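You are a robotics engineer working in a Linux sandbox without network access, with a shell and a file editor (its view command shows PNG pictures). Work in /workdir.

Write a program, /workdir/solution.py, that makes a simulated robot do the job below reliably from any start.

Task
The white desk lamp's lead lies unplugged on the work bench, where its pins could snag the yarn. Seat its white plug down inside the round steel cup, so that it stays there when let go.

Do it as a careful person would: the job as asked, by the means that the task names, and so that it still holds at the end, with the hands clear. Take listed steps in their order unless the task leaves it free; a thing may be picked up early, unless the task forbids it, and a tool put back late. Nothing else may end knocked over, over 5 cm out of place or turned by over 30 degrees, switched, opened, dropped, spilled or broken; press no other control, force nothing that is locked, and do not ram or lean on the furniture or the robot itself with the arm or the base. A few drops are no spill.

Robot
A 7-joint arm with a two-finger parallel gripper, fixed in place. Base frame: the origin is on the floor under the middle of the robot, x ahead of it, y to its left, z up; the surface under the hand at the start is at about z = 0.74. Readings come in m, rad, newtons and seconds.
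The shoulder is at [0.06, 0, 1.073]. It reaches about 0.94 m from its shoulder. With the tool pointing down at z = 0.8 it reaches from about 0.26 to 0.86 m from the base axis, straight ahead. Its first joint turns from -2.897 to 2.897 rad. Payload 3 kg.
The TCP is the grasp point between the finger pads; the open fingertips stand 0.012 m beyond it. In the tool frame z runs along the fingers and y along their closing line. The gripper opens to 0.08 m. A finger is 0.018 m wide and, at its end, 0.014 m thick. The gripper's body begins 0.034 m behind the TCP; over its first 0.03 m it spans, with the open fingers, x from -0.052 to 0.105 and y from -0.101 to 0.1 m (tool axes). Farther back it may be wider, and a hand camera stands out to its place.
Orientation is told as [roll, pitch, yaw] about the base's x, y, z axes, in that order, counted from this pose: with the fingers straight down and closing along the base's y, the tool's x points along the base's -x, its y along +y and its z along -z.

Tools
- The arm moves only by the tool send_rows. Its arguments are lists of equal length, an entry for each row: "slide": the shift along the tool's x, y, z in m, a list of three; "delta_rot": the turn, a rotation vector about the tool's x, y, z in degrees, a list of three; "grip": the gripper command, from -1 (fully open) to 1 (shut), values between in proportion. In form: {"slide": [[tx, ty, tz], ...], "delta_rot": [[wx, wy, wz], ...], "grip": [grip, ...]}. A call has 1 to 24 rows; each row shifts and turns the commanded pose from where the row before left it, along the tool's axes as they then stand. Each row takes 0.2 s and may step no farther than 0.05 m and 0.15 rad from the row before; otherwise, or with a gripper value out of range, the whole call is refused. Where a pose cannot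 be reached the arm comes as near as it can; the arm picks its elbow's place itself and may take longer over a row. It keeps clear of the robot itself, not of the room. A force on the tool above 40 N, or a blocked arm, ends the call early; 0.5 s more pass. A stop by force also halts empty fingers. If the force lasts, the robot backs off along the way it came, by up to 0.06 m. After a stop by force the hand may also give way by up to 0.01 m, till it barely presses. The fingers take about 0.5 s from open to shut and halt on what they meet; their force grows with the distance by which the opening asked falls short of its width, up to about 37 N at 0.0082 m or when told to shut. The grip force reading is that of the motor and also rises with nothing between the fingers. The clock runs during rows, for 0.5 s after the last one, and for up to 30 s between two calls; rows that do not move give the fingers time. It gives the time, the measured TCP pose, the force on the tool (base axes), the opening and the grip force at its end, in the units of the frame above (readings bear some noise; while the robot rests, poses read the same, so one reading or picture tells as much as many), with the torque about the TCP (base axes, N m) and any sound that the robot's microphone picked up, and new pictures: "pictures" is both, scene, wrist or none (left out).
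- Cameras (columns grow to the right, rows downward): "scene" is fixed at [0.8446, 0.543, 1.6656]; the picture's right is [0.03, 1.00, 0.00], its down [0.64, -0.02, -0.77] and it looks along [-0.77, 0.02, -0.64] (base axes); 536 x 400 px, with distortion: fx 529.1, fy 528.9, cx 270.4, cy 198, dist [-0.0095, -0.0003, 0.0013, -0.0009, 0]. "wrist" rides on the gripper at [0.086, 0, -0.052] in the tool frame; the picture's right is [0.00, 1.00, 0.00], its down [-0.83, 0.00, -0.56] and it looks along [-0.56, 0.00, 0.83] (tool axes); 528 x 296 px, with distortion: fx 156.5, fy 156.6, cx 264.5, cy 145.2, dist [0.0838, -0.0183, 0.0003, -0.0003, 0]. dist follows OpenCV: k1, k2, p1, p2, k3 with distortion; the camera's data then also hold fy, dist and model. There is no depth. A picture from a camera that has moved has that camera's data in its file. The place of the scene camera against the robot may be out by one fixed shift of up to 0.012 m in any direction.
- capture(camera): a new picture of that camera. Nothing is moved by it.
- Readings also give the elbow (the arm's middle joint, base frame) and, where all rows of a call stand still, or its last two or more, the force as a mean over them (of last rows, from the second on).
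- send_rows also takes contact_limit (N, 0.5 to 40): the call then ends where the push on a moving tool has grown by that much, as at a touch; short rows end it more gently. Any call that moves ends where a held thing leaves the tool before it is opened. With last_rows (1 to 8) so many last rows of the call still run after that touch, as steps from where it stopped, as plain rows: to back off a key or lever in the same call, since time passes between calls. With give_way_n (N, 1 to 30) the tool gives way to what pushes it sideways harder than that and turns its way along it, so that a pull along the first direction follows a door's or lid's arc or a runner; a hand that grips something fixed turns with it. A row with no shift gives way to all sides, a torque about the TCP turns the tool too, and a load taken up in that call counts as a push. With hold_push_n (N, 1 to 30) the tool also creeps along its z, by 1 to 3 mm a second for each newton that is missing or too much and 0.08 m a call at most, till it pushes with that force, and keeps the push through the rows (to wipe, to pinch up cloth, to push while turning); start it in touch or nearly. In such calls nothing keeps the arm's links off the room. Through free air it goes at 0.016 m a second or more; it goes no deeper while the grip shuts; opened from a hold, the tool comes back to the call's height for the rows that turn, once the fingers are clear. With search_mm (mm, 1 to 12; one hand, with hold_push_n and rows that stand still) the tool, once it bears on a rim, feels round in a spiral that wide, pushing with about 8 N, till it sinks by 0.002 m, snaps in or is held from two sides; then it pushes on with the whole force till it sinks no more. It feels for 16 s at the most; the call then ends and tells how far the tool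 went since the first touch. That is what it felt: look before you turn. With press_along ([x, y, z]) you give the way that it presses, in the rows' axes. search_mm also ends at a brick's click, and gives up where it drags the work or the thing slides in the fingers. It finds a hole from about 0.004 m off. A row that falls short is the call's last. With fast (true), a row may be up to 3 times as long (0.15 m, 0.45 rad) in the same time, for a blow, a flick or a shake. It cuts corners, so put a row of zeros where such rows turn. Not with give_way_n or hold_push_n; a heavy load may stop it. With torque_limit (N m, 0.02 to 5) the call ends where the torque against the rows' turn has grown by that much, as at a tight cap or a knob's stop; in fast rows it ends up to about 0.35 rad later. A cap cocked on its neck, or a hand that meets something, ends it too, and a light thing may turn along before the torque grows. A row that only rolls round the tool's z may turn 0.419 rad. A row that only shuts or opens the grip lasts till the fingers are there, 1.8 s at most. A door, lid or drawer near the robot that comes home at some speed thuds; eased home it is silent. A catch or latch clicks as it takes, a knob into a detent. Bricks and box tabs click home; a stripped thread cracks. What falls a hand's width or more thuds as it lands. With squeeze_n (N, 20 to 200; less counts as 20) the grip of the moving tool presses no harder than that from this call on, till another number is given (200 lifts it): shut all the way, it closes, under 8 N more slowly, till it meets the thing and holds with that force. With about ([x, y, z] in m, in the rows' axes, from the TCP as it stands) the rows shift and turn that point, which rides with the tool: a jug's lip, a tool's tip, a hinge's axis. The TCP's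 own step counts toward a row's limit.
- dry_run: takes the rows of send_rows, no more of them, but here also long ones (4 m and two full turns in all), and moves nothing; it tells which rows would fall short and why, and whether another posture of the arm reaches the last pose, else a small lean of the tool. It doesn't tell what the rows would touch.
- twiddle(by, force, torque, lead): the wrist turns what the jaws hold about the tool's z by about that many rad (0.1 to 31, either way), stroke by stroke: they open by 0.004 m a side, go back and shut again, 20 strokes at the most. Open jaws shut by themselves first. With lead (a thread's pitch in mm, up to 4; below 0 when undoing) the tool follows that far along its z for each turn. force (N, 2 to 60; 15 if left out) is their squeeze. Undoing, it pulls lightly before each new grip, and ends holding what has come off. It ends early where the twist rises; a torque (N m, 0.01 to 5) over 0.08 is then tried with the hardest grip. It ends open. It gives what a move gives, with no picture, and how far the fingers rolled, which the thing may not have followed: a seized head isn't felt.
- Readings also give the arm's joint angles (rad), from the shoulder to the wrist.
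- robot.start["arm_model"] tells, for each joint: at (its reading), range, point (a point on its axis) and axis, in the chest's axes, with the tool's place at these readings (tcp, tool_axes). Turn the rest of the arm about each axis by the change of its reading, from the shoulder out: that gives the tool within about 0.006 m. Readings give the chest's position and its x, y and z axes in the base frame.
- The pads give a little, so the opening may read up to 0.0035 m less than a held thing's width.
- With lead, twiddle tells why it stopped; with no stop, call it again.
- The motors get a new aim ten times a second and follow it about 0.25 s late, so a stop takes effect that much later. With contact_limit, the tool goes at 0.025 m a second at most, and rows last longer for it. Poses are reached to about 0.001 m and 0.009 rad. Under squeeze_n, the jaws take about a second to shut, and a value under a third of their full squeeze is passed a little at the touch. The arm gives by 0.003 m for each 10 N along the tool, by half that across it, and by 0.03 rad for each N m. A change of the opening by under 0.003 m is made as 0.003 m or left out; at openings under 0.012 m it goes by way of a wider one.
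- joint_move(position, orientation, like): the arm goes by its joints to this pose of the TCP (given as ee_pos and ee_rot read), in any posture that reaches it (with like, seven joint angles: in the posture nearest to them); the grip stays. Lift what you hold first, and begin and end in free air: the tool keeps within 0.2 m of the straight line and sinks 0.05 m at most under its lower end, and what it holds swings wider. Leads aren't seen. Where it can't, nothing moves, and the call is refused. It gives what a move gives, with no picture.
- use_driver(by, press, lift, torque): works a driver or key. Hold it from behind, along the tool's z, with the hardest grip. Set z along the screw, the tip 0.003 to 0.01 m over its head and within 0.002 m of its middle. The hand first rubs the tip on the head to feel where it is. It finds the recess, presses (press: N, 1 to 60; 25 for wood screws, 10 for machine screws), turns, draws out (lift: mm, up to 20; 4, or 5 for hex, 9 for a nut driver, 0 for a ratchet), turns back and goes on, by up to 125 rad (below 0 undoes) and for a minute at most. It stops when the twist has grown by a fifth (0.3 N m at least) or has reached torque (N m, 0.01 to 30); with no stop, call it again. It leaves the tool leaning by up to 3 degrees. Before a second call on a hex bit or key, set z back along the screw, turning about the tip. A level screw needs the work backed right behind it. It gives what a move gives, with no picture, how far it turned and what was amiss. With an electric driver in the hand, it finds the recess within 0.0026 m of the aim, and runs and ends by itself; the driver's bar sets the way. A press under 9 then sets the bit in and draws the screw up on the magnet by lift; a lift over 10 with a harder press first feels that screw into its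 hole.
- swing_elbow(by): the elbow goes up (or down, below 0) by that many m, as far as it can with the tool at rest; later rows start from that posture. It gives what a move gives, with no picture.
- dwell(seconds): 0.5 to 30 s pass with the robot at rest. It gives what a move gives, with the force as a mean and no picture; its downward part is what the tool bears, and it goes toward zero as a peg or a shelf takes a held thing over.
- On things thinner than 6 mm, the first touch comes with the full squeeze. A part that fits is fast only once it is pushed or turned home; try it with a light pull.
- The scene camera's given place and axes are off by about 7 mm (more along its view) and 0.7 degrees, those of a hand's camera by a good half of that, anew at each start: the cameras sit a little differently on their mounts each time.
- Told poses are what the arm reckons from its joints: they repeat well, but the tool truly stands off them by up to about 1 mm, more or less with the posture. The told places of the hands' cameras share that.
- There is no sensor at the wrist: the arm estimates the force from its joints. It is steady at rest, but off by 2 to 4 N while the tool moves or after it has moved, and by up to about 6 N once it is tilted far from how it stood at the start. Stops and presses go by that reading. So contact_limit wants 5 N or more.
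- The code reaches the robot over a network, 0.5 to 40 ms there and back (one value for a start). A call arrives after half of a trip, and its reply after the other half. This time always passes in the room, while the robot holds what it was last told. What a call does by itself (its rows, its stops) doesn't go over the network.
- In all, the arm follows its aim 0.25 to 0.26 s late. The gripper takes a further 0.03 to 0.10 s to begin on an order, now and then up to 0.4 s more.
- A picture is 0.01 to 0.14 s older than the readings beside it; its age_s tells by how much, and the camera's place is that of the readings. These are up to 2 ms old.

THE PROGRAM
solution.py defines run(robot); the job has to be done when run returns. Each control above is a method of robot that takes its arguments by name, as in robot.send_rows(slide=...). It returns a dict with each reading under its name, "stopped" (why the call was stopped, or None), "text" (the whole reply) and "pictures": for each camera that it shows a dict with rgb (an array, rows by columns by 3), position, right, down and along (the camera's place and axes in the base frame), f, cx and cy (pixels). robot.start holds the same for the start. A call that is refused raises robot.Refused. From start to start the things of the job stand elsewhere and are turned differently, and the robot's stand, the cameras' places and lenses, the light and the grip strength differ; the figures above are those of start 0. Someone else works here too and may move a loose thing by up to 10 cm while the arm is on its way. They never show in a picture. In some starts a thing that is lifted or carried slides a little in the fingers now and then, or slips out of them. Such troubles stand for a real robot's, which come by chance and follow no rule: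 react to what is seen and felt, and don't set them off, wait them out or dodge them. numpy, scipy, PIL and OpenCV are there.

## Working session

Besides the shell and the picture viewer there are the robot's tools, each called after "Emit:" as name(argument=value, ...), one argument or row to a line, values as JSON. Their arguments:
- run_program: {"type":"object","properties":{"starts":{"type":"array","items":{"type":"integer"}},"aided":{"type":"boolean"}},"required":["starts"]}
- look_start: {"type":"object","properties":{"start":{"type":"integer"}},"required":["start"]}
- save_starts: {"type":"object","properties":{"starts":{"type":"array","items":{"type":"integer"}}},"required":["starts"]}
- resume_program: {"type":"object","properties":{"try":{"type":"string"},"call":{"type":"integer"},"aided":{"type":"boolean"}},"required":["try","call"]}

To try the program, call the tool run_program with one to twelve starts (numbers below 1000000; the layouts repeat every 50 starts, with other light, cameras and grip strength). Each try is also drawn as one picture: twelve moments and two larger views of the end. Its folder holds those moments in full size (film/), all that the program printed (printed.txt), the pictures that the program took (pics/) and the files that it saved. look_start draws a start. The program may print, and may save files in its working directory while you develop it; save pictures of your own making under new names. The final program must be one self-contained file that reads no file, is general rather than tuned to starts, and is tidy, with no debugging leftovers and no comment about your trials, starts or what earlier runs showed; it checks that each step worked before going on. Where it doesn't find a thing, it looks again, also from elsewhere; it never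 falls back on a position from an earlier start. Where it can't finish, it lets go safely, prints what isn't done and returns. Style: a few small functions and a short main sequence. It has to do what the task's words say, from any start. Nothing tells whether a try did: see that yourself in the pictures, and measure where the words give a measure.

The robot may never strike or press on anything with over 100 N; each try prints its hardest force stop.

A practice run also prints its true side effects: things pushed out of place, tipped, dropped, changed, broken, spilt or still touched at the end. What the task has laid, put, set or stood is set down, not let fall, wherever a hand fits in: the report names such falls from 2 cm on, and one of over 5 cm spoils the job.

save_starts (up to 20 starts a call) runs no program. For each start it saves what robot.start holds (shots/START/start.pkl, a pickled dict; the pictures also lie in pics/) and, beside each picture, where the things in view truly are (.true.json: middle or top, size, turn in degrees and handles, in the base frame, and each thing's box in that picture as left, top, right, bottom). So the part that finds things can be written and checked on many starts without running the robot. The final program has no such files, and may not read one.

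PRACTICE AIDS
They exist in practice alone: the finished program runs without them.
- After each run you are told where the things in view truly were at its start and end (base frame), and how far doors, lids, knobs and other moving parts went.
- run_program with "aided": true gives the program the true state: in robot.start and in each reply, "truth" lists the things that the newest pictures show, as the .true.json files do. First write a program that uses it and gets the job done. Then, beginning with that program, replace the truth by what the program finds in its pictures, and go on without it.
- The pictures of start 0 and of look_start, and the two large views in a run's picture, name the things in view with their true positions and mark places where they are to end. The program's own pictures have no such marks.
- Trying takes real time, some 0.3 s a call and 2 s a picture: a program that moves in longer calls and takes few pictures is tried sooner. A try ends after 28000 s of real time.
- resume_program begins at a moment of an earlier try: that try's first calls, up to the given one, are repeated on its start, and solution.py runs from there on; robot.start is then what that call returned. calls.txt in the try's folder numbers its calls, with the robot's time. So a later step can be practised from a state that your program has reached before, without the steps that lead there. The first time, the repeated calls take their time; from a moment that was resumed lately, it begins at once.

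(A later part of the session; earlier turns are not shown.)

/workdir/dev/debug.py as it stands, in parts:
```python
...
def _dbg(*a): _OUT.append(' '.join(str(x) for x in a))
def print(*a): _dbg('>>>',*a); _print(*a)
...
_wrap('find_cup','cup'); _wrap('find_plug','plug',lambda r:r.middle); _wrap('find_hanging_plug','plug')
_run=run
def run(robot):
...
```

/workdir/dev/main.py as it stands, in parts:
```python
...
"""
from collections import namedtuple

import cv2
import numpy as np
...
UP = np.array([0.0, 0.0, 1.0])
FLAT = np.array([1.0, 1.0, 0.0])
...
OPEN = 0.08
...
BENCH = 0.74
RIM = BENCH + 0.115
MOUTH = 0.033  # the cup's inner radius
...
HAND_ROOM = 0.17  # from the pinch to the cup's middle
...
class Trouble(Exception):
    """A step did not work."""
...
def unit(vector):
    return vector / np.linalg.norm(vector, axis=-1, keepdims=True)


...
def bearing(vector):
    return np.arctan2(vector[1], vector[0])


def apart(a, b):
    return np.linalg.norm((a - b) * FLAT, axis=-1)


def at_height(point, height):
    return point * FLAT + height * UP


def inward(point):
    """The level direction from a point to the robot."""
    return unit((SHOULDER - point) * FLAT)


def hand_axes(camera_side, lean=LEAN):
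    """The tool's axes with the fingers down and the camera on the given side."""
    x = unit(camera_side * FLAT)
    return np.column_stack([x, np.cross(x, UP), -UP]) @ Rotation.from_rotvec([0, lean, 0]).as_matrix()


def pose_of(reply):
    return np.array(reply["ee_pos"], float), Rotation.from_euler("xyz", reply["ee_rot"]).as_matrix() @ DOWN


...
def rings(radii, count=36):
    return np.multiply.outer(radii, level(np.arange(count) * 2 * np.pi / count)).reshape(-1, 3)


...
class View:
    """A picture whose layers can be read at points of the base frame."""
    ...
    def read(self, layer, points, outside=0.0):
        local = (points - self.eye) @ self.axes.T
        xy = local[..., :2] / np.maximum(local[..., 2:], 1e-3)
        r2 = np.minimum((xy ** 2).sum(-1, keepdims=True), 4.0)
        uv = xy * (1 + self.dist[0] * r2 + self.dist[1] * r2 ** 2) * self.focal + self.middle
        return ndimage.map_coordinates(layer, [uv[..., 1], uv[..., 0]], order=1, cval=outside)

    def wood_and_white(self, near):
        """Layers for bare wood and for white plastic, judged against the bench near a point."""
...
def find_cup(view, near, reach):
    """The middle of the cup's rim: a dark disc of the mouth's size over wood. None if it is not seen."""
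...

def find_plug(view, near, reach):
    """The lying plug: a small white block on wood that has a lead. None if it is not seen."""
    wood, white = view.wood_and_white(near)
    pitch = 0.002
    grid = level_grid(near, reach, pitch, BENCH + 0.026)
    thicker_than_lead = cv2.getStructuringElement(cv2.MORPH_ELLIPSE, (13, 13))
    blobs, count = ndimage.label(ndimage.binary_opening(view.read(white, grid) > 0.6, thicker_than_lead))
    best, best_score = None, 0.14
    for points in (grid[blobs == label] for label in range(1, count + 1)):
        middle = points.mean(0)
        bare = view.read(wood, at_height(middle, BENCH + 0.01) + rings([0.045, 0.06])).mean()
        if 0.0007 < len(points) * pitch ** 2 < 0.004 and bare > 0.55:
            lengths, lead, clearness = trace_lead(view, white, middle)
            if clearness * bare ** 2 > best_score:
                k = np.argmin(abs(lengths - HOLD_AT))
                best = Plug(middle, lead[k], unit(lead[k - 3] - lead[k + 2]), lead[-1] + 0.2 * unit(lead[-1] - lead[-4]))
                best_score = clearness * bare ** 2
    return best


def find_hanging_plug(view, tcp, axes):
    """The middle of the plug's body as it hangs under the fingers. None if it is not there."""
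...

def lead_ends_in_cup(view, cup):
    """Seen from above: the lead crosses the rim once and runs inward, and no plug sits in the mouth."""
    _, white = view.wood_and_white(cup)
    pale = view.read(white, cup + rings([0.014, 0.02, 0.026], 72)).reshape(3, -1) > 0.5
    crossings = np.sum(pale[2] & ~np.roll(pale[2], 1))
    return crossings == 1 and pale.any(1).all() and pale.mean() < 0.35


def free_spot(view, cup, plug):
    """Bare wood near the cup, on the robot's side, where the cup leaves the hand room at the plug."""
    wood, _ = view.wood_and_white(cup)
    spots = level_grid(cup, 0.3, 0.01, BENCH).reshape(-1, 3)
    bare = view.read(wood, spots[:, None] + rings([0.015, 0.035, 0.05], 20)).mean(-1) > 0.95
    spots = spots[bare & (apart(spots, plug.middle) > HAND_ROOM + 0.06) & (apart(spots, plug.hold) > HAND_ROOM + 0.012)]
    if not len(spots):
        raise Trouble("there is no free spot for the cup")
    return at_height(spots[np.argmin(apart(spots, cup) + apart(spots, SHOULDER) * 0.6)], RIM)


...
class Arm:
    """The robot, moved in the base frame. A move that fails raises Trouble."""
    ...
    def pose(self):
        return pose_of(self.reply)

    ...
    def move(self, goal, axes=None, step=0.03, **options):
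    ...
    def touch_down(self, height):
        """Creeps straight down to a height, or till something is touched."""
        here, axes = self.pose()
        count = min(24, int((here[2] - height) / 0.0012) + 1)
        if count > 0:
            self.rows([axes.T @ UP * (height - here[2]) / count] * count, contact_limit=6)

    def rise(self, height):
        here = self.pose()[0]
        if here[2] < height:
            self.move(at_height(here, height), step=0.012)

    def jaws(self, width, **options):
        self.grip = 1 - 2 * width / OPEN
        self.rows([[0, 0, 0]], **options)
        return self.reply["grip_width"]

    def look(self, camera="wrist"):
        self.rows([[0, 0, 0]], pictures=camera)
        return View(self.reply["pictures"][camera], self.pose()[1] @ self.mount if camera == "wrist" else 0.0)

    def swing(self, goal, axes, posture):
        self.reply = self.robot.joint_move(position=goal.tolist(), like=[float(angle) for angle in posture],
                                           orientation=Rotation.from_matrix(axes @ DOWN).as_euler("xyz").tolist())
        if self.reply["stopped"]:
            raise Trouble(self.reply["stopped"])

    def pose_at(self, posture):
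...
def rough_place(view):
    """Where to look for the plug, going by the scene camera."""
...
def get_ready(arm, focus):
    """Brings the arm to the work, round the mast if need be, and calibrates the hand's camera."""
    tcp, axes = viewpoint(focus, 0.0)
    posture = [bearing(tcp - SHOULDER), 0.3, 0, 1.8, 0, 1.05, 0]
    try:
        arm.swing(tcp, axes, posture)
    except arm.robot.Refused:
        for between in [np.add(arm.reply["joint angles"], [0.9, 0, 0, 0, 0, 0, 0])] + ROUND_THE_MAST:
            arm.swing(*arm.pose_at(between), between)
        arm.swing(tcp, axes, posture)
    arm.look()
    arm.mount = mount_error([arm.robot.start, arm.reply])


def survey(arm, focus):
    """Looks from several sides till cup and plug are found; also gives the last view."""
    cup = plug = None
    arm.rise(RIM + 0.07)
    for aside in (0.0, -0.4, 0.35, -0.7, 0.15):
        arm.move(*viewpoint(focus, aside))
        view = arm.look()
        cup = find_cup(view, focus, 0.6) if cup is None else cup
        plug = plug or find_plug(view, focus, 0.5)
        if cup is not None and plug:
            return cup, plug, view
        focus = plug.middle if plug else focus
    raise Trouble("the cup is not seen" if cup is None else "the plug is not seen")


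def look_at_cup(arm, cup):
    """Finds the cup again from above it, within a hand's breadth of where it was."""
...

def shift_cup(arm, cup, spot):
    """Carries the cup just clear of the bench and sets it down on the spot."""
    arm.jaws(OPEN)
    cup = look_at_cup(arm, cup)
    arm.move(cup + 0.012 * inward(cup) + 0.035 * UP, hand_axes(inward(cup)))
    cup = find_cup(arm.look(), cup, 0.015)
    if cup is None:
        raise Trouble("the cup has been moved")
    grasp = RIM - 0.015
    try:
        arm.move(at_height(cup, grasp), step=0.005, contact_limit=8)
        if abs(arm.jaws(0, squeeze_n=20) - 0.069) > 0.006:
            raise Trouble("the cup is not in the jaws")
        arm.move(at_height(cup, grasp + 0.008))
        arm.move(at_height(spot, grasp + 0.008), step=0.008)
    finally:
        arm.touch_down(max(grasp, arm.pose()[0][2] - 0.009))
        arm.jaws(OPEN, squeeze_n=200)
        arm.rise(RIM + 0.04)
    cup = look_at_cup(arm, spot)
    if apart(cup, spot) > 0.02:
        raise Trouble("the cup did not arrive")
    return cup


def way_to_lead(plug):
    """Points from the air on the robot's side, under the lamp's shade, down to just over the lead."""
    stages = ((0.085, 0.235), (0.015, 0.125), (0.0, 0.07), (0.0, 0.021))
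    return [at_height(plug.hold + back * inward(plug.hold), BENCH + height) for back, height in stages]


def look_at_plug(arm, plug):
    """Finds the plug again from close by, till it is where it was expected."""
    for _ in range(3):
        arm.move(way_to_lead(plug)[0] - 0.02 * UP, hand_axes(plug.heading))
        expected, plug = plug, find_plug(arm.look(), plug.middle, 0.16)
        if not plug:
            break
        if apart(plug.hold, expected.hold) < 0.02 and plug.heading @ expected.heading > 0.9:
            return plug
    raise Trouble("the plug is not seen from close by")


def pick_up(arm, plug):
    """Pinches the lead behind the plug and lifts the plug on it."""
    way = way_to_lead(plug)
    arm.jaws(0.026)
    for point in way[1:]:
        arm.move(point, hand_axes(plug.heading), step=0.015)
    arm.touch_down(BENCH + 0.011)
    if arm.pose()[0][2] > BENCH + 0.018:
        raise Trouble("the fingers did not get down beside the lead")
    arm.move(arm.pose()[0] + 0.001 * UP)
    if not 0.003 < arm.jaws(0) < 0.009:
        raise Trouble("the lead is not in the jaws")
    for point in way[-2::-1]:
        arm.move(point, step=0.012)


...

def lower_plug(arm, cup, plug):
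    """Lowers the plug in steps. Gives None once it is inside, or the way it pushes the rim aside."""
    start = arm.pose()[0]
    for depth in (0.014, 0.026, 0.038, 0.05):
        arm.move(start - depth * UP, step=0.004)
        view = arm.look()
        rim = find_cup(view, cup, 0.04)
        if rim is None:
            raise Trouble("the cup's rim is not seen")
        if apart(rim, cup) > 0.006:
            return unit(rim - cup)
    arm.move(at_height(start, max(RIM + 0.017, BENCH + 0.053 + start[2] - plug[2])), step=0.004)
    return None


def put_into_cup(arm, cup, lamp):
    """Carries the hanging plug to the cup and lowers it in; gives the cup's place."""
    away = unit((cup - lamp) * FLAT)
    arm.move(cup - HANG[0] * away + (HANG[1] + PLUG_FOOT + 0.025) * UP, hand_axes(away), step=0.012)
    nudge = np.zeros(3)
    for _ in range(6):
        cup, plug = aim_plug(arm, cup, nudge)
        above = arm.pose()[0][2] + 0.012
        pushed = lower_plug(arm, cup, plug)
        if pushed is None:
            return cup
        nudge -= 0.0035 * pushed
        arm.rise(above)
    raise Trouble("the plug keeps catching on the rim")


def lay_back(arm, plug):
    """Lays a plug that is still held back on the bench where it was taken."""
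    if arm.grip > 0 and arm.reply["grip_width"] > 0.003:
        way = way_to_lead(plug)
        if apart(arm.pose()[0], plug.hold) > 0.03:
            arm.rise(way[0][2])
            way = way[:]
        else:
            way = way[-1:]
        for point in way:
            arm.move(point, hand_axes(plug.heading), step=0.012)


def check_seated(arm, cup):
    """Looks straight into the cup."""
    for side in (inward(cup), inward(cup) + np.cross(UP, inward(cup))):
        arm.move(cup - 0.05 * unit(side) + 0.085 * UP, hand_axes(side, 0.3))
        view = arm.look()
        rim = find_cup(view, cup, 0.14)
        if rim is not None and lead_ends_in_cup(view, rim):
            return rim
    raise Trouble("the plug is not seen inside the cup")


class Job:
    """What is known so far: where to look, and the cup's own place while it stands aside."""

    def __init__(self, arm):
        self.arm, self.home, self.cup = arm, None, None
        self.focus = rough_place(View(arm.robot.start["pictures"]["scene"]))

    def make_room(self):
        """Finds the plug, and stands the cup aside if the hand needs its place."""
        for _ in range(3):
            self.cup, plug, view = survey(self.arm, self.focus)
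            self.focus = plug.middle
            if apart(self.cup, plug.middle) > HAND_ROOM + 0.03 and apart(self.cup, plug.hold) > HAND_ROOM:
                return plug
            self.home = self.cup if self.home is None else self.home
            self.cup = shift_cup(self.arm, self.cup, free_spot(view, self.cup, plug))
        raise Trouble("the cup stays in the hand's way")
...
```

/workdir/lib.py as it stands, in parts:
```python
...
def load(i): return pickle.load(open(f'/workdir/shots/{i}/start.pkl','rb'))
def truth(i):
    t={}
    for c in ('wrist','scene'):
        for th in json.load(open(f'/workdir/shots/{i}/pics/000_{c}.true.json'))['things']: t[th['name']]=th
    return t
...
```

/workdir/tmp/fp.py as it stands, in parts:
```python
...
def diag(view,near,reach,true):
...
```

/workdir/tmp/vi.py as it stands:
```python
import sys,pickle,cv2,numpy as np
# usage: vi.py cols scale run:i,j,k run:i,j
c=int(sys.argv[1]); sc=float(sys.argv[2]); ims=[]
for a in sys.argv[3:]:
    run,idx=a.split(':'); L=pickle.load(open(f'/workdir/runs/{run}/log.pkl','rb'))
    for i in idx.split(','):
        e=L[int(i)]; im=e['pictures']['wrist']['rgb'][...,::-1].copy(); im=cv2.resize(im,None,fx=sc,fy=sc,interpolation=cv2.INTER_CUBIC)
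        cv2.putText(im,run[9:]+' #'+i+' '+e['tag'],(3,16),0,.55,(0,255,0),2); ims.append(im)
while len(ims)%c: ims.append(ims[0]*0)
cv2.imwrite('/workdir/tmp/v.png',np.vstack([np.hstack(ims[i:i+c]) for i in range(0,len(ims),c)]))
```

```bash
cd /workdir && ls runs/022_start14/pics | tr '\n' ' ' && python3 - <<'E'
import cv2,glob,numpy as np
w=sorted(glob.glob('/workdir/runs/022_start14/pics/*wrist.png'))[-8:]; s=sorted(glob.glob('/workdir/runs/022_start14/pics/*scene.png'))[-8:]
ims=[]
for a,b in zip(w,s):
    A=cv2.imread(a)[100:296,130:400]; B=cv2.imread(b)[170:310,170:310]
    ims.append(np.vstack([cv2.resize(A,(390,283),interpolation=cv2.INTER_CUBIC),cv2.resize(B,(390,390),interpolation=cv2.INTER_CUBIC)]))
ims=[ims[i] for i in (1,2,5,7)]
cv2.imwrite('/workdir/tmp/v.png',np.hstack(ims))
E
```

```text
137_wrist.json 137_wrist.png 138_scene.json 138_scene.png 138_wrist.json 138_wrist.png 140_scene.json 140_scene.png 140_wrist.json 140_wrist.png 142_scene.json 142_scene.png 142_wrist.json 142_wrist.png 144_scene.json 144_scene.png 144_wrist.json 144_wrist.png 146_scene.json 146_scene.png 146_wrist.json 146_wrist.png 148_scene.json 148_scene.png 148_wrist.json 148_wrist.png 150_scene.json 150_scene.png 150_wrist.json 150_wrist.png 152_scene.json 152_scene.png 152_wrist.json 152_wrist.png 
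```

View /workdir/tmp/v.png

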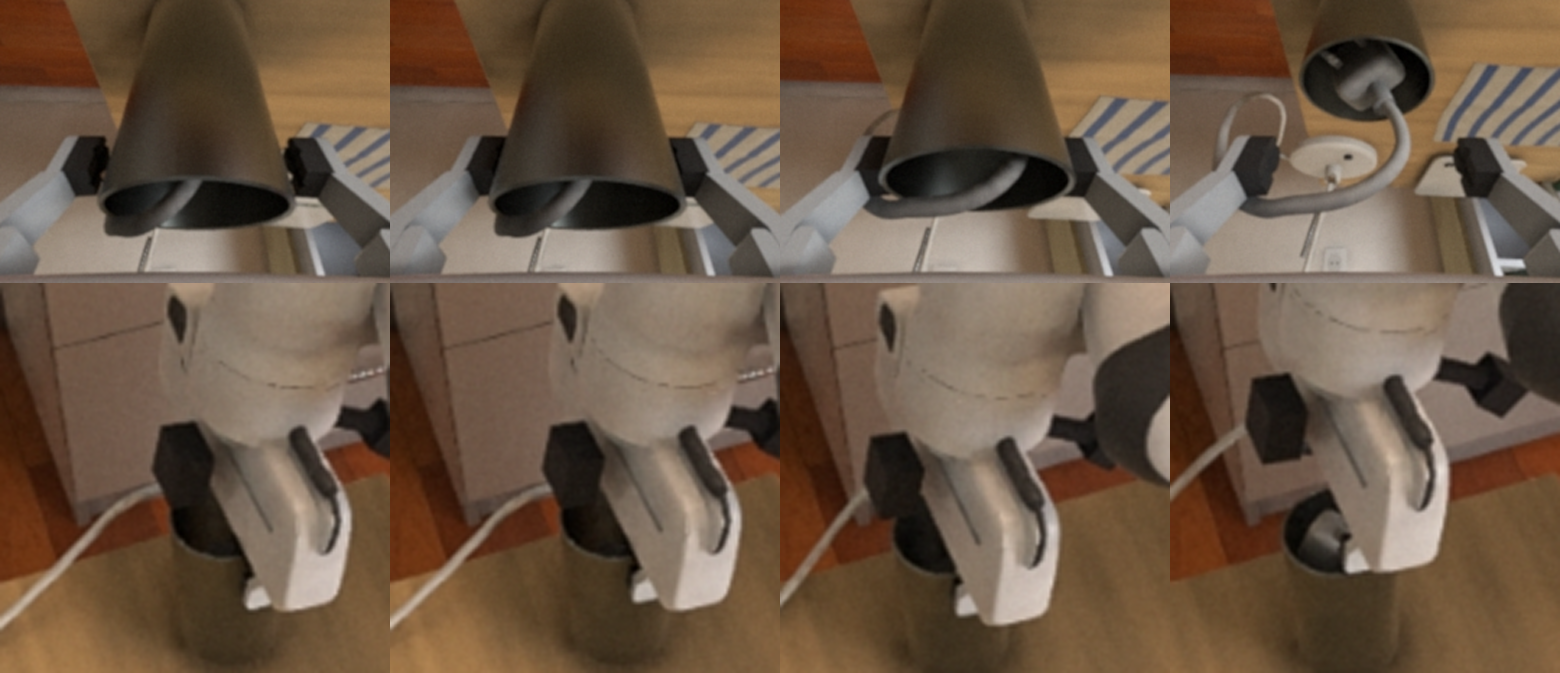

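```bash
cd /workdir && python3 - <<'E'
import pickle,cv2,numpy as np,sys
sys.path.insert(0,'dev'); from main import *
ims=[]
for run,idx in (('019_start6',[6,7,8,9,15,16]),('021_start14',[10,11,12,13,14,15])):
    L=pickle.load(open(f'runs/{run}/log.pkl','rb'))
    for i in idx:
        e=L[i]; ims.append(cv2.resize(e['pictures']['wrist']['rgb'][50:230,190:340,::-1],None,fx=1.7,fy=1.7,interpolation=cv2.INTER_CUBIC))
        tcp,ax=pose_of(e); v=View(e['pictures']['wrist'],ax@e['mount']); p=find_hanging_plug(v,tcp,ax)
        print(run,i,e['tag'],None if p is None else np.round((p-tcp)@np.column_stack([unit(ax[:,0]*FLAT),ax[:,1],UP])*1000,1))
cv2.imwrite('tmp/v.png',np.vstack([np.hstack(ims[:6]),np.hstack(ims[6:])]))
E
```

```text
019_start6 6 aim_plug [ 19.1  15.5 -74.1]
019_start6 7 lower_plug [ 19.3  16.1 -74.2]
019_start6 8 lower_plug [ 18.7  16.8 -73.8]
019_start6 9 lower_plug [ 11.7  28.5 -68.4]
019_start6 15 lower_plug [ 16.8  17.2 -72.3]
019_start6 16 lower_plug [ 13.9  16.6 -70. ]
021_start14 10 aim_plug [ 16.5  23.3 -72.1]
021_start14 11 lower_plug [ 16.2  23.9 -71.9]
021_start14 12 lower_plug [ 15.6  24.  -71.4]
021_start14 13 lower_plug [ 14.9  22.6 -70.8]
021_start14 14 lower_plug [ 12.2  23.8 -68.8]
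021_start14 15 check_seated None
```

View /workdir/tmp/v.png

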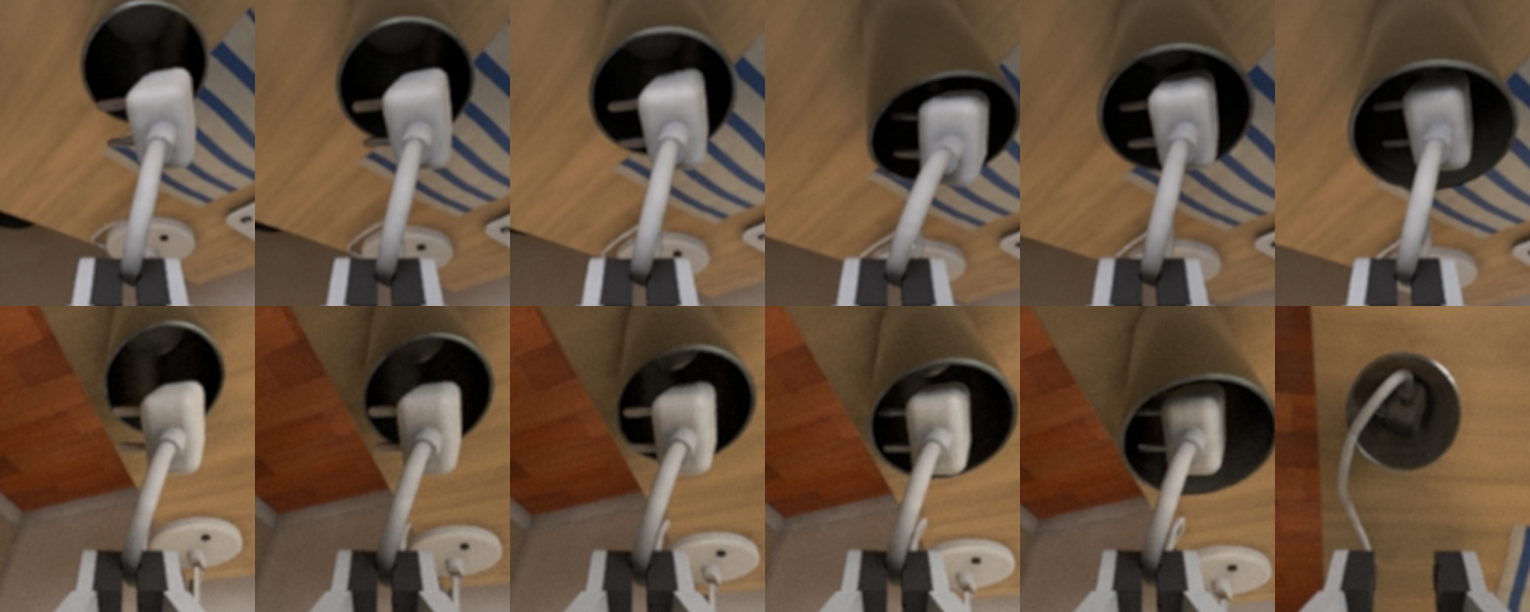

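```bash
cd /workdir && cat > tmp/fp2.py <<'E'
import sys,glob,pickle,os; sys.path[:0]=['/workdir/dev','/workdir','/workdir/tmp']
import numpy as np
from main import *
from fp import diag,V
from lib import load,truth
for i in sorted(int(x) for x in os.listdir('/workdir/shots') if x.isdigit()):
    t=truth(i)
    if 'desk lamp plug' not in t: print(i,'no plug in view'); continue
    p=np.array(t['desk lamp plug']['centre']); v=View(load(i)['pictures']['scene'])
    o,_=diag(v,p,0.6,p)
    def sc(s): a=dict(x.split('=') for x in s.split()[1:]); return float(a['clear'])*float(a['bare'])**2
    print(i,[s[0]+'%.2f'%sc(s) for s in o] or 'none',end=' | ')
E
python3 tmp/fp2.py; cat > tmp/seat.py <<'E'
import sys,glob,pickle,os; sys.path[:0]=['/workdir/dev','/workdir','/workdir/tmp']
import numpy as np
from main import *
def lead_exit(view, cup):
    _, white = view.wood_and_white(cup)
    ways = rings(1.0, 72)
    across_rim = view.read(white, cup + rings(MOUTH + np.array([-0.006, 0.0, 0.006]), 72)).reshape(3, -1) > 0.5
    crossing = ndimage.maximum_filter1d(across_rim, 11, mode="wrap").all(0)
    filled = view.read(white, cup + rings([0.008, 0.016, 0.024])).mean()
    return crossing.sum(), np.linalg.norm(ways[crossing].mean(0)) if crossing.any() else 0, filled, np.degrees(bearing(ways[crossing].sum(0)))
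for f in sorted(glob.glob('/workdir/runs/0[12]*/log.pkl')):
    for i,e in enumerate(pickle.load(open(f,'rb'))):
        if e.get('tag') in('check','check_seated') and 'steel cup' in e['truth']:
            v=View(e['pictures']['wrist'],pose_of(e)[1]@e.get('mount',np.zeros(3)))
            c=find_cup(v,at_height(np.array(e['truth']['steel cup']['centre']),RIM),0.1)
            print(f[14:-8],i,np.round(lead_exit(v,c),2) if c is not None else None)
E
echo; python3 tmp/seat.py
```

```text
0 ['T0.34'] | 1 ['T0.50'] | 2 ['f0.32'] | 3 ['f0.37'] | 4 ['T0.54'] | 5 ['T0.38'] | 6 ['T0.57', 'f0.13'] | 7 ['T0.61'] | 8 ['T0.42'] | 9 ['T0.60', 'f0.08'] | 10 ['f0.40'] | 11 ['T0.36'] | 12 ['f0.49'] | 13 ['T0.57'] | 14 ['T0.55'] | 15 ['T0.55'] | 16 ['T0.60', 'f0.11'] | 17 ['T0.55', 'f0.12'] | 18 ['T0.61'] | 19 ['T0.58', 'f0.13'] | 20 ['f0.41'] | 21 ['T0.49', 'f0.14'] | 22 ['T0.51'] | 23 ['T0.60', 'f0.11'] | 24 ['T0.55'] | 25 ['T0.41'] | 26 ['f0.36'] | 27 ['T0.53'] | 28 ['f0.48'] | 29 ['f0.57'] | 50 ['T0.28'] | 51 ['T0.44'] | 52 ['T0.25'] | 53 ['T0.60'] | 54 ['T0.58'] | 55 ['T0.56'] | 56 ['T0.28'] | 57 ['T0.41'] | 58 ['T0.57'] | 59 ['T0.27'] | 60 ['f0.45'] | 61 ['T0.58', 'f0.11'] | 62 ['T0.46'] | 63 ['f0.46'] | 64 ['T0.51'] | 65 ['T0.53'] | 66 ['T0.42'] | 67 ['T0.53', 'f0.33', 'f0.09'] | 68 ['T0.58'] | 69 ['T0.56', 'f0.11'] | 70 ['f0.38'] | 71 ['T0.64', 'f0.09'] | 72 ['f0.57'] | 73 ['f0.39'] | 74 ['T0.52'] | 75 ['T0.57'] | 76 ['T0.51'] | 77 ['T0.58'] | 78 ['T0.53'] | 79 ['T0.51'] | 100 ['f0.25'] | 101 ['f0.19', 'T0.63'] | 102 ['T0.50'] | 104 ['f0.53'] | 105 ['T0.44'] | 108 ['T0.58'] | 111 ['T0.43'] | 113 ['f0.54'] | 114 ['T0.62'] | 127 ['T0.55'] | 
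016_start0 18 [11.    0.96  0.14 75.  ]
016_start1 18 [12.    0.96  0.16 72.5 ]
016_start15 18 [11.    0.96  0.14 65.  ]
016_start2 18 [12.    0.96  0.14 77.5 ]
016_start5 18 [11.    0.96  0.15 75.  ]
016_start6 14 [12.    0.96  0.18 -7.5 ]
019_start1 15 [10.    0.97  0.19 47.5 ]
019_start12 11 [10.    0.97  0.16 47.5 ]
019_start6 17 [ 10.     0.97   0.2  -22.5 ]
021_start10 11 [10.    0.97  0.1  37.5 ]
021_start11 11 [ 10.     0.97   0.14 -22.5 ]
021_start14 15 [10.    0.97  0.1  22.5 ]
021_start14 16 [10.    0.97  0.1  22.5 ]
021_start17 11 [ 10.     0.97   0.16 -12.5 ]
021_start3 11 [10.    0.97  0.15 32.5 ]
021_start8 19 [10.    0.97  0.12 47.5 ]
021_start9 11 [ 10.     0.97   0.18 -12.5 ]
```

```bash
cd /workdir && cp dev/main.py dev/main_v1.py && python3 - <<'E'
s=open('dev/main.py').read()
def rep(a,b):
    global s
    assert s.count(a)==1,(s.count(a),a)
    s=s.replace(a,b)
def between(a,b,new):
    global s
    i=s.index(a); j=s.index(b,i) if b else len(s)
    s=s[:i]+new+s[j:]
rep('def find_plug(view, near, reach):','def find_plug(view, near, reach, least_score=0.22):')
rep('best, best_score = None, 0.14','best, best_score = None, least_score')
between('def lead_ends_in_cup','def free_spot','''def lead_out_of_cup(view, cup):
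    """The way the lead leaves the cup. None unless it crosses the rim just once and the mouth is clear."""
    _, white = view.wood_and_white(cup)
    round_rim = view.read(white, cup + rings(MOUTH + np.array([-0.006, 0.0, 0.006]), 72)).reshape(3, -1) > 0.5
    ways = rings(1.0, 72)[ndimage.maximum_filter1d(round_rim, 11, mode="wrap").all(0)]
    mouth_filled = view.read(white, cup + rings([0.008, 0.016, 0.024])).mean() > 0.4
    if mouth_filled or not len(ways) or np.linalg.norm(ways.mean(0)) < 0.8:
        return None
    return unit(ways.mean(0))


def crowds(cup, plug, spare=0.0):
    """Whether the cup stands where the hand has to be to pinch the lead."""
    return np.minimum(apart(cup, plug.hold), apart(cup, plug.middle) - 0.03) < HAND_ROOM + spare


''')
rep("spots = spots[bare & (apart(spots, plug.middle) > HAND_ROOM + 0.06) & (apart(spots, plug.hold) > HAND_ROOM + 0.012)]","spots = spots[bare & ~crowds(spots, plug, 0.02)]")
rep('''            arm.swing(*arm.pose_at(between), between)
''','''            with suppress(arm.robot.Refused):
                arm.swing(*arm.pose_at(between), between)
''')
rep('from collections import namedtuple\n','from collections import namedtuple\nfrom contextlib import suppress\n')
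rep("plug = plug or find_plug(view, focus, 0.5)",'plug = plug or find_plug(view, focus, 0.5, 0.1) or find_plug(arm.look("scene"), focus, 0.5)')
between('def shift_cup','def way_to_lead','''def shift_cup(arm, cup, spot, side):
    """Carries the cup just clear of the bench and sets it down on the spot, the camera on the given side."""
    arm.jaws(OPEN)
    cup = look_at_cup(arm, cup)
    arm.move(cup + 0.012 * side + 0.045 * UP, hand_axes(side))
    cup = find_cup(arm.look(), cup, 0.015)
    if cup is None:
        raise Trouble("the cup has been moved")
    grasp = RIM - 0.015
    try:
        arm.move(at_height(cup, grasp), step=0.005, contact_limit=8)
        if abs(arm.jaws(0, squeeze_n=20) - 0.069) > 0.006:
            raise Trouble("the cup is not in the jaws")
        arm.move(at_height(cup, grasp + 0.004))
        arm.move(at_height(spot, grasp + 0.004), step=0.006)
        arm.touch_down(grasp)
    finally:
        arm.jaws(OPEN, squeeze_n=200)
        arm.move(arm.pose()[0] + 0.075 * side, step=0.008)  # straight up, a fingertip would hook the lead
        arm.rise(RIM + 0.05)
    cup = look_at_cup(arm, spot)
    if apart(cup, spot) > 0.02:
        raise Trouble("the cup did not arrive")
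    return cup


''')
between('def look_at_plug','def pick_up','''def look_at_plug(arm, plug):
    """Finds the plug again from close by, till it is where it was expected; also gives the view."""
    for _ in range(3):
        arm.move(way_to_lead(plug)[0] - 0.02 * UP, hand_axes(plug.heading))
        view = arm.look()
        expected, plug = plug, find_plug(view, plug.middle, 0.16)
        if not plug:
            break
        if apart(plug.hold, expected.hold) < 0.02 and plug.heading @ expected.heading > 0.9:
            return plug, view
    raise Trouble("the plug is not seen from close by")


''')
between('def lower_plug','def put_into_cup','''def lower_plug(arm, cup, plug):
    """Lowers the plug in steps. Gives None once it is inside, or the side on which it catches the rim."""
    start = arm.pose()[0]
    for depth in (0.014, 0.026, 0.038, 0.05):
        arm.move(start - depth * UP, step=0.004)
        view = arm.look()
        rim, body = find_cup(view, cup, 0.04), find_hanging_plug(view, *arm.pose())
        if rim is None:
            return np.zeros(3)
        if apart(rim, cup) > 0.006:
            return unit(rim - cup)
        if body is not None and apart(body, plug) > 0.012:
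            return unit((body - plug) * FLAT)
    arm.move(at_height(start, max(RIM + 0.017, BENCH + 0.053 + start[2] - plug[2])), step=0.004)
    return None


''')
rep('''        pushed = lower_plug(arm, cup, plug)
        if pushed is None:
            return cup
        nudge -= 0.0035 * pushed
''','''        caught = lower_plug(arm, cup, plug)
        if caught is None:
            return cup
        nudge -= 0.0035 * caught
''')
between('def lay_back',None,'''def lay_back(arm, plug):
    """Lays a plug that is still held back on the bench where it was taken."""
    if arm.grip > 0 and arm.reply["grip_width"] > 0.003 and arm.pose()[0][2] > BENCH + 0.025:
        way = way_to_lead(plug)
        arm.rise(way[0][2])
        for point in way:
            arm.move(point, hand_axes(plug.heading), step=0.012)


def look_into_cup(arm, cup):
    """Gives the cup's place and the way the lead leaves it; that is None unless the plug is inside."""
    arm.rise(RIM + 0.07)
    for side in (inward(cup), unit(inward(cup) - np.cross(UP, inward(cup)))):
        arm.move(cup - 0.04 * side + 0.085 * UP, hand_axes(side, 0.0))
        view = arm.look()
        rim = find_cup(view, cup, 0.14)
        cup = look_at_cup(arm, cup) if rim is None else rim
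        way_out = None if rim is None else lead_out_of_cup(view, rim)
        if way_out is not None:
            break
    return cup, way_out


class Job:
    """What is known so far, and the next step that follows from it."""

    def __init__(self, arm):
        self.arm = arm
        self.focus = rough_place(View(arm.robot.start["pictures"]["scene"]))
        self.cup = self.home = None  # home: the cup's own place, once it has been stood aside
        self.way_out = None  # of the lead, while the plug is seen to be in the cup
        self.ready = self.plug_handled = False

    def reach_plug(self):
        """Finds the plug from close by, first standing the cup aside if the hand needs its place."""
        for _ in range(3):
            self.cup, plug, overview = survey(self.arm, self.focus)
            self.focus = plug.middle
            if not crowds(self.cup, plug):
                plug, view = look_at_plug(self.arm, plug)
                cup = find_cup(view, plug.hold, HAND_ROOM)
                self.cup = self.cup if cup is None else cup
                if not crowds(self.cup, plug, -0.01):
                    return plug
            self.home = self.cup if self.home is None else self.home
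            self.cup = shift_cup(self.arm, self.cup, free_spot(overview, self.cup, plug), inward(self.cup))
        raise Trouble("the cup stays in the hand's way")

    def seat_plug(self):
        plug = self.reach_plug()
        try:
            pick_up(self.arm, plug)
            self.plug_handled = True
            self.cup = put_into_cup(self.arm, self.cup, plug.lamp)
        except Trouble:
            lay_back(self.arm, plug)
            raise
        finally:
            self.arm.jaws(0.022)
            self.arm.rise(RIM + 0.03)

    def cup_is_aside(self):
        return self.home is not None and apart(self.cup, self.home) > 0.03

    def return_cup(self):
        side = inward(self.cup)
        if self.way_out is not None:  # the fingers keep off the lead
            side = self.way_out * np.copysign(1, self.way_out @ side)
        self.cup = shift_cup(self.arm, self.cup, self.home, side)

    def advance(self):
        """Looks at how things stand and takes the next step; True once none is left."""
        if not self.ready:
            get_ready(self.arm, self.focus)
            self.ready = True
        if self.plug_handled:
            self.cup, self.way_out = look_into_cup(self.arm, self.cup)
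        if self.way_out is None:
            self.seat_plug()
        elif self.cup_is_aside():
            self.return_cup()
        else:
            return True
        return False


def run(robot):
    job = Job(Arm(robot))
    for _ in range(8):
        try:
            if job.advance():
                print("The plug is seated in the cup.")
                return
        except (Trouble, robot.Refused) as trouble:
            print("Trouble:", trouble)
    with suppress(Trouble, robot.Refused):
        if job.cup_is_aside():
            job.return_cup()
        job.arm.rise(RIM + 0.1)
    if job.way_out is None:
        print("Not done: the plug is not seen to be in the cup.")
    if job.cup_is_aside():
        print("Not done: the cup is not back in its place.")
''')
open('dev/main.py','w').write(s)
d=open('dev/debug.py').read()
d=d.replace("_run=run","""_loc=lead_out_of_cup
def lead_out_of_cup(v,c):
    r=_loc(v,c); _dbg('     way out',None if r is None else round(float(np.degrees(bearing(r))))); return r
_run=run""")
open('dev/debug.py','w').write(d)
E
cat dev/main.py dev/debug.py > solution.py && python3 -c "import solution" && python3 -m pyflakes dev/main.py
```

```text
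python3.13: No module named pyflakes
```

Emit:
run_program(
  starts=[14,7,0,15,27,29],
  aided=true,
)

```text
start 14: the program ran to its end; ended at 86 s after 66 calls; force stops 0; side effects: none; picture: runs/023_start14/film.png
truly, at the start (base frame, m): desk lamp plug middle [0.06, 0.734, 0.761], turned 2.0 degrees
truly, at the end (base frame, m): desk lamp plug middle [0.047, 0.511, 0.792], turned 74.0 degrees; steel cup middle [0.04, 0.511, 0.798], turned -49.0 degrees; desk lamp cord middle [0.094, 0.695, 0.782]; desk lamp switch middle [0.054, 0.858, 0.762], slid to -0.0 (shut 0.0, open 0.002); woven sample middle [-0.198, 0.727, 0.741], its own corners [[-0.306, 0.621, 0.742], [-0.089, 0.626, 0.741], [-0.093, 0.826, 0.741], [-0.31, 0.821, 0.741]], 100% lying open; desk lamp middle [-0.025, 0.892, 0.968], turned -81.0 degrees; pencil middle [-0.335, 0.7, 0.744], turned 88.0 degrees
truly, parts that move: yarn scale tare button slides from 0 (shut) to 2 (open) mm: -0 at the start, -0 to -0 on the way, -0 at the end; desk lamp switch slides from 0 (shut) to 2 (open) mm: -0 at the start, -0 to -0 on the way, -0 at the end
The plug is seated in the cup.

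start 7: the program ran to its end; ended at 61 s after 48 calls; force stops 0; side effects: none; picture: runs/023_start7/film.png
truly, at the start (base frame, m): desk lamp plug middle [0.16, 0.834, 0.761], turned 2.0 degrees; steel cup top [0.067, 0.629, 0.744], turned -5.0 degrees; steel cup middle [0.067, 0.629, 0.798], turned -5.0 degrees
truly, at the end (base frame, m): desk lamp plug middle [0.074, 0.628, 0.792], turned 63.0 degrees; steel cup top [0.067, 0.629, 0.744], turned -5.0 degrees; steel cup middle [0.067, 0.629, 0.798], turned -5.0 degrees; desk lamp cord middle [0.158, 0.801, 0.781]; woven sample middle [-0.098, 0.827, 0.741], its own corners [[-0.206, 0.721, 0.742], [0.011, 0.726, 0.741], [0.007, 0.926, 0.741], [-0.21, 0.921, 0.741]], 100% lying open; desk lamp switch middle [0.156, 0.956, 0.762], slid to -0.0 (shut 0.0, open 0.002); desk lamp middle [0.081, 0.998, 0.968], turned -86.0 degrees; yarn scale tare button middle [-0.035, 0.984, 0.759], slid to -0.0 (shut 0.0, open 0.002); pencil middle [-0.235, 0.8, 0.744], turned 88.0 degrees; tool drawer middle [-0.182, 0.636, 0.626], slid to 0.0 (shut 0.0, open 0.3)
truly, parts that move: yarn scale tare button slides from 0 (shut) to 2 (open) mm: -0 at the start, -0 to -0 on the way, -0 at the end; desk lamp switch slides from 0 (shut) to 2 (open) mm: -0 at the start, -0 to -0 on the way, -0 at the end; tool drawer slides from 0 (shut) to 300 (open) mm: 0 at the start, 0 to 0 on the way, 0 at the end
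The plug is seated in the cup.

start 0: the program ran to its end; ended at 117 s after 84 calls; force stops 0; side effects: none; picture: runs/023_start0/film.png
truly, at the start (base frame, m): desk lamp plug middle [0.11, 0.739, 0.761], turned 1.0 degrees; steel cup top [0.145, 0.645, 0.744], turned -174.0 degrees
truly, at the end (base frame, m): desk lamp plug middle [0.145, 0.633, 0.798], turned -29.0 degrees; steel cup top [0.142, 0.642, 0.745], turned -175.0 degrees; steel cup middle [0.141, 0.64, 0.799], turned -175.0 degrees; desk lamp cord middle [0.179, 0.725, 0.772]; desk lamp middle [0.029, 0.894, 0.968], turned -79.0 degrees; desk lamp switch middle [0.108, 0.862, 0.762], slid to -0.0 (shut 0.0, open 0.002); woven sample middle [-0.148, 0.727, 0.741], its own corners [[-0.256, 0.621, 0.742], [-0.039, 0.626, 0.741], [-0.043, 0.826, 0.741], [-0.26, 0.821, 0.741]], 100% lying open; yarn scale tare button middle [-0.085, 0.884, 0.759], slid to -0.0 (shut 0.0, open 0.002); yarn scale middle [-0.14, 0.97, 0.749], turned 0.0 degrees
truly, parts that move: yarn scale tare button slides from 0 (shut) to 2 (open) mm: -0 at the start, -0 to -0 on the way, -0 at the end; desk lamp switch slides from 0 (shut) to 2 (open) mm: -0 at the start, -0 to -0 on the way, -0 at the end
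The plug is seated in the cup.

start 15: the program ran to its end; ended at 107 s after 71 calls; force stops 0; side effects: none; picture: runs/023_start15/film.png
truly, at the start (base frame, m): desk lamp plug middle [0.11, 0.784, 0.761], turned 2.0 degrees; steel cup middle [0.002, 0.702, 0.798], turned -87.0 degrees
truly, at the end (base frame, m): desk lamp plug middle [0.003, 0.696, 0.782], turned -1.0 degrees; steel cup top [0.002, 0.703, 0.744], turned -98.0 degrees; steel cup middle [0.002, 0.703, 0.798], turned -98.0 degrees; desk lamp cord middle [0.134, 0.77, 0.781]; desk lamp middle [0.015, 0.938, 0.968], turned -80.0 degrees; woven sample middle [-0.148, 0.777, 0.741], its own corners [[-0.256, 0.671, 0.742], [-0.039, 0.676, 0.741], [-0.043, 0.876, 0.741], [-0.26, 0.871, 0.741]], 100% lying open; desk lamp switch middle [0.094, 0.904, 0.762], slid to -0.0 (shut 0.0, open 0.002); yarn scale tare button middle [-0.085, 0.934, 0.759], slid to -0.0 (shut 0.0, open 0.002); pencil middle [-0.285, 0.75, 0.744], turned 88.0 degrees; yarn scale middle [-0.14, 1.02, 0.749], turned 0.0 degrees; old warp slip middle [-0.375, 0.715, 0.74], its own corners [[-0.442, 0.683, 0.74], [-0.315, 0.672, 0.74], [-0.308, 0.747, 0.74], [-0.435, 0.758, 0.74]], 100% lying open
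truly, parts that move: yarn scale tare button slides from 0 (shut) to 2 (open) mm: -0 at the start, -0 to -0 on the way, -0 at the end; desk lamp switch slides from 0 (shut) to 2 (open) mm: -0 at the start, -0 to -0 on the way, -0 at the end; ball winder crank turns from 0 (shut) to 360 (open) degrees: -0 at the start, -0 to -0 on the way, -0 at the end
The plug is seated in the cup.

start 27: the program ran to its end; ended at 99 s after 72 calls; force stops 0; side effects: none; picture: runs/023_start27/film.png
truly, at the start (base frame, m): desk lamp plug middle [0.06, 0.784, 0.761], turned 2.0 degrees
truly, at the end (base frame, m): desk lamp plug middle [0.069, 0.613, 0.799], turned -22.0 degrees; steel cup middle [0.073, 0.621, 0.798], turned -45.0 degrees; desk lamp cord middle [0.114, 0.735, 0.771]; desk lamp switch middle [0.055, 0.905, 0.762], slid to -0.0 (shut 0.0, open 0.002); desk lamp middle [-0.021, 0.944, 0.968], turned -84.0 degrees; woven sample middle [-0.198, 0.777, 0.741], its own corners [[-0.306, 0.671, 0.742], [-0.089, 0.676, 0.741], [-0.093, 0.876, 0.741], [-0.31, 0.871, 0.741]], 100% lying open; yarn scale tare button middle [-0.135, 0.934, 0.759], slid to -0.0 (shut 0.0, open 0.002)
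truly, parts that move: yarn scale tare button slides from 0 (shut) to 2 (open) mm: -0 at the start, -0 to -0 on the way, -0 at the end; desk lamp switch slides from 0 (shut) to 2 (open) mm: -0 at the start, -0 to -0 on the way, -0 at the end
The plug is seated in the cup.

start 29: the program ran to its end; ended at 102 s after 71 calls; force stops 0; side effects: none; picture: runs/023_start29/film.png
truly, at the start (base frame, m): desk lamp plug middle [0.06, 0.734, 0.761], turned 2.0 degrees; steel cup middle [0.008, 0.605, 0.798], turned 134.0 degrees
truly, at the end (base frame, m): desk lamp plug middle [0.007, 0.598, 0.799], turned -12.0 degrees; steel cup middle [0.011, 0.605, 0.798], turned 133.0 degrees; desk lamp cord middle [0.082, 0.704, 0.777]; desk lamp middle [-0.022, 0.901, 0.968], turned -87.0 degrees; desk lamp switch middle [0.052, 0.858, 0.762], slid to -0.0 (shut 0.0, open 0.002); woven sample middle [-0.198, 0.727, 0.741], its own corners [[-0.306, 0.621, 0.742], [-0.089, 0.626, 0.741], [-0.093, 0.826, 0.741], [-0.31, 0.821, 0.741]], 100% lying open; yarn scale tare button middle [-0.135, 0.884, 0.759], slid to -0.0 (shut 0.0, open 0.002); pencil middle [-0.335, 0.7, 0.744], turned 88.0 degrees; yarn scale middle [-0.19, 0.97, 0.749], turned 0.0 degrees
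truly, parts that move: yarn scale tare button slides from 0 (shut) to 2 (open) mm: -0 at the start, -0 to -0 on the way, -0 at the end; desk lamp switch slides from 0 (shut) to 2 (open) mm: -0 at the start, -0 to -0 on the way, -0 at the end
The plug is seated in the cup.
```

```bash
cd /workdir; for s in 0 15 27 29 14 7; do echo == $s; grep -E '!|way out|into_cup|>>>' runs/023_start$s/dbg.txt; done; python3 tmp/vi.py 3 1 023_start0:-3,-2,-1 023_start27:-3,-2,-1 023_start29:-3,-2,-1
```

```text
== 0
    ! touch_down pick_up t 58.5 [0.1477, 0.6885, 0.7544] F [1.1, -1.4, -0.4] w 0.0258 stopped in row 9: the force on the tool changed by as much as was aske 
#16 look_into_cup t=89.9 tcp [0.13, 0.5536, 0.9405] plug [0.132, 0.513, 0.795] 80 cup [0.125 0.512 0.798] 0
     way out 42
    ! touch_down shift_cup t 107.1 [0.1449, 0.6443, 0.8426] F [1.7, -1.7, 0.0] w 0.0695 stopped in row 4: the force on the tool changed by as much as was aske 
#20 look_into_cup t=116.5 tcp [0.1446, 0.6786, 0.9402] plug [0.145, 0.633, 0.798] 88 cup [0.141 0.64  0.799] 2
     way out -30
>>> The plug is seated in the cup.
== 15
    ! touch_down shift_cup t 23.1 [-0.027, 0.6115, 0.8444] F [-0.3, -0.1, 0.1] w 0.0687 stopped in row 4: the force on the tool changed by as much as was aske 
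    ! touch_down pick_up t 45.0 [0.1455, 0.7362, 0.7542] F [-1.1, 0.3, 0.9] w 0.0262 stopped in row 9: the force on the tool changed by as much as was aske 
#15 look_into_cup t=78.5 tcp [-0.0328, 0.6548, 0.9407] plug [-0.024, 0.606, 0.788] 90 cup [-0.029  0.611  0.798] 0
     way out 15
#19 look_into_cup t=107.1 tcp [0.0002, 0.7431, 0.9393] plug [0.003, 0.696, 0.782] 94 cup [0.002 0.703 0.798] 0
     way out -18
>>> The plug is seated in the cup.
== 27
#16 look_into_cup t=73.5 tcp [0.0746, 0.5851, 0.9404] plug [0.081, 0.547, 0.793] 79 cup [0.074 0.547 0.798] 0
     way out 30
#20 look_into_cup t=99.5 tcp [0.0753, 0.6585, 0.9402] plug [0.069, 0.613, 0.799] 62 cup [0.073 0.621 0.798] 0
     way out -105
>>> The plug is seated in the cup.
== 29
    ! touch_down shift_cup t 22.1 [-0.0086, 0.5235, 0.8404] F [-0.8, 1.0, -0.4] w 0.0696 stopped in row 4: the force on the tool changed by as much as was aske 
#15 look_into_cup t=75.1 tcp [-0.0155, 0.5657, 0.9398] plug [-0.004, 0.524, 0.791] 80 cup [-0.01   0.526  0.798] 0
     way out 17
#19 look_into_cup t=102.1 tcp [0.0084, 0.6429, 0.9403] plug [0.007, 0.598, 0.799] 74 cup [0.011 0.605 0.798] 0
     way out -70
>>> The plug is seated in the cup.
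== 14
#15 look_into_cup t=85.5 tcp [0.0377, 0.5509, 0.9395] plug [0.047, 0.511, 0.792] 82 cup [0.04  0.511 0.798] 0
     way out 42
>>> The plug is seated in the cup.
== 7
    ! touch_down pick_up t 18.3 [0.1981, 0.7919, 0.758] F [1.2, -1.2, 3.3] w 0.0259 stopped in row 10: the force on the tool changed by as much as was ask 
#16 look_into_cup t=61.0 tcp [0.0667, 0.67, 0.9406] plug [0.074, 0.628, 0.792] 84 cup [0.067 0.629 0.798] 0
     way out 37
>>> The plug is seated in the cup.
```

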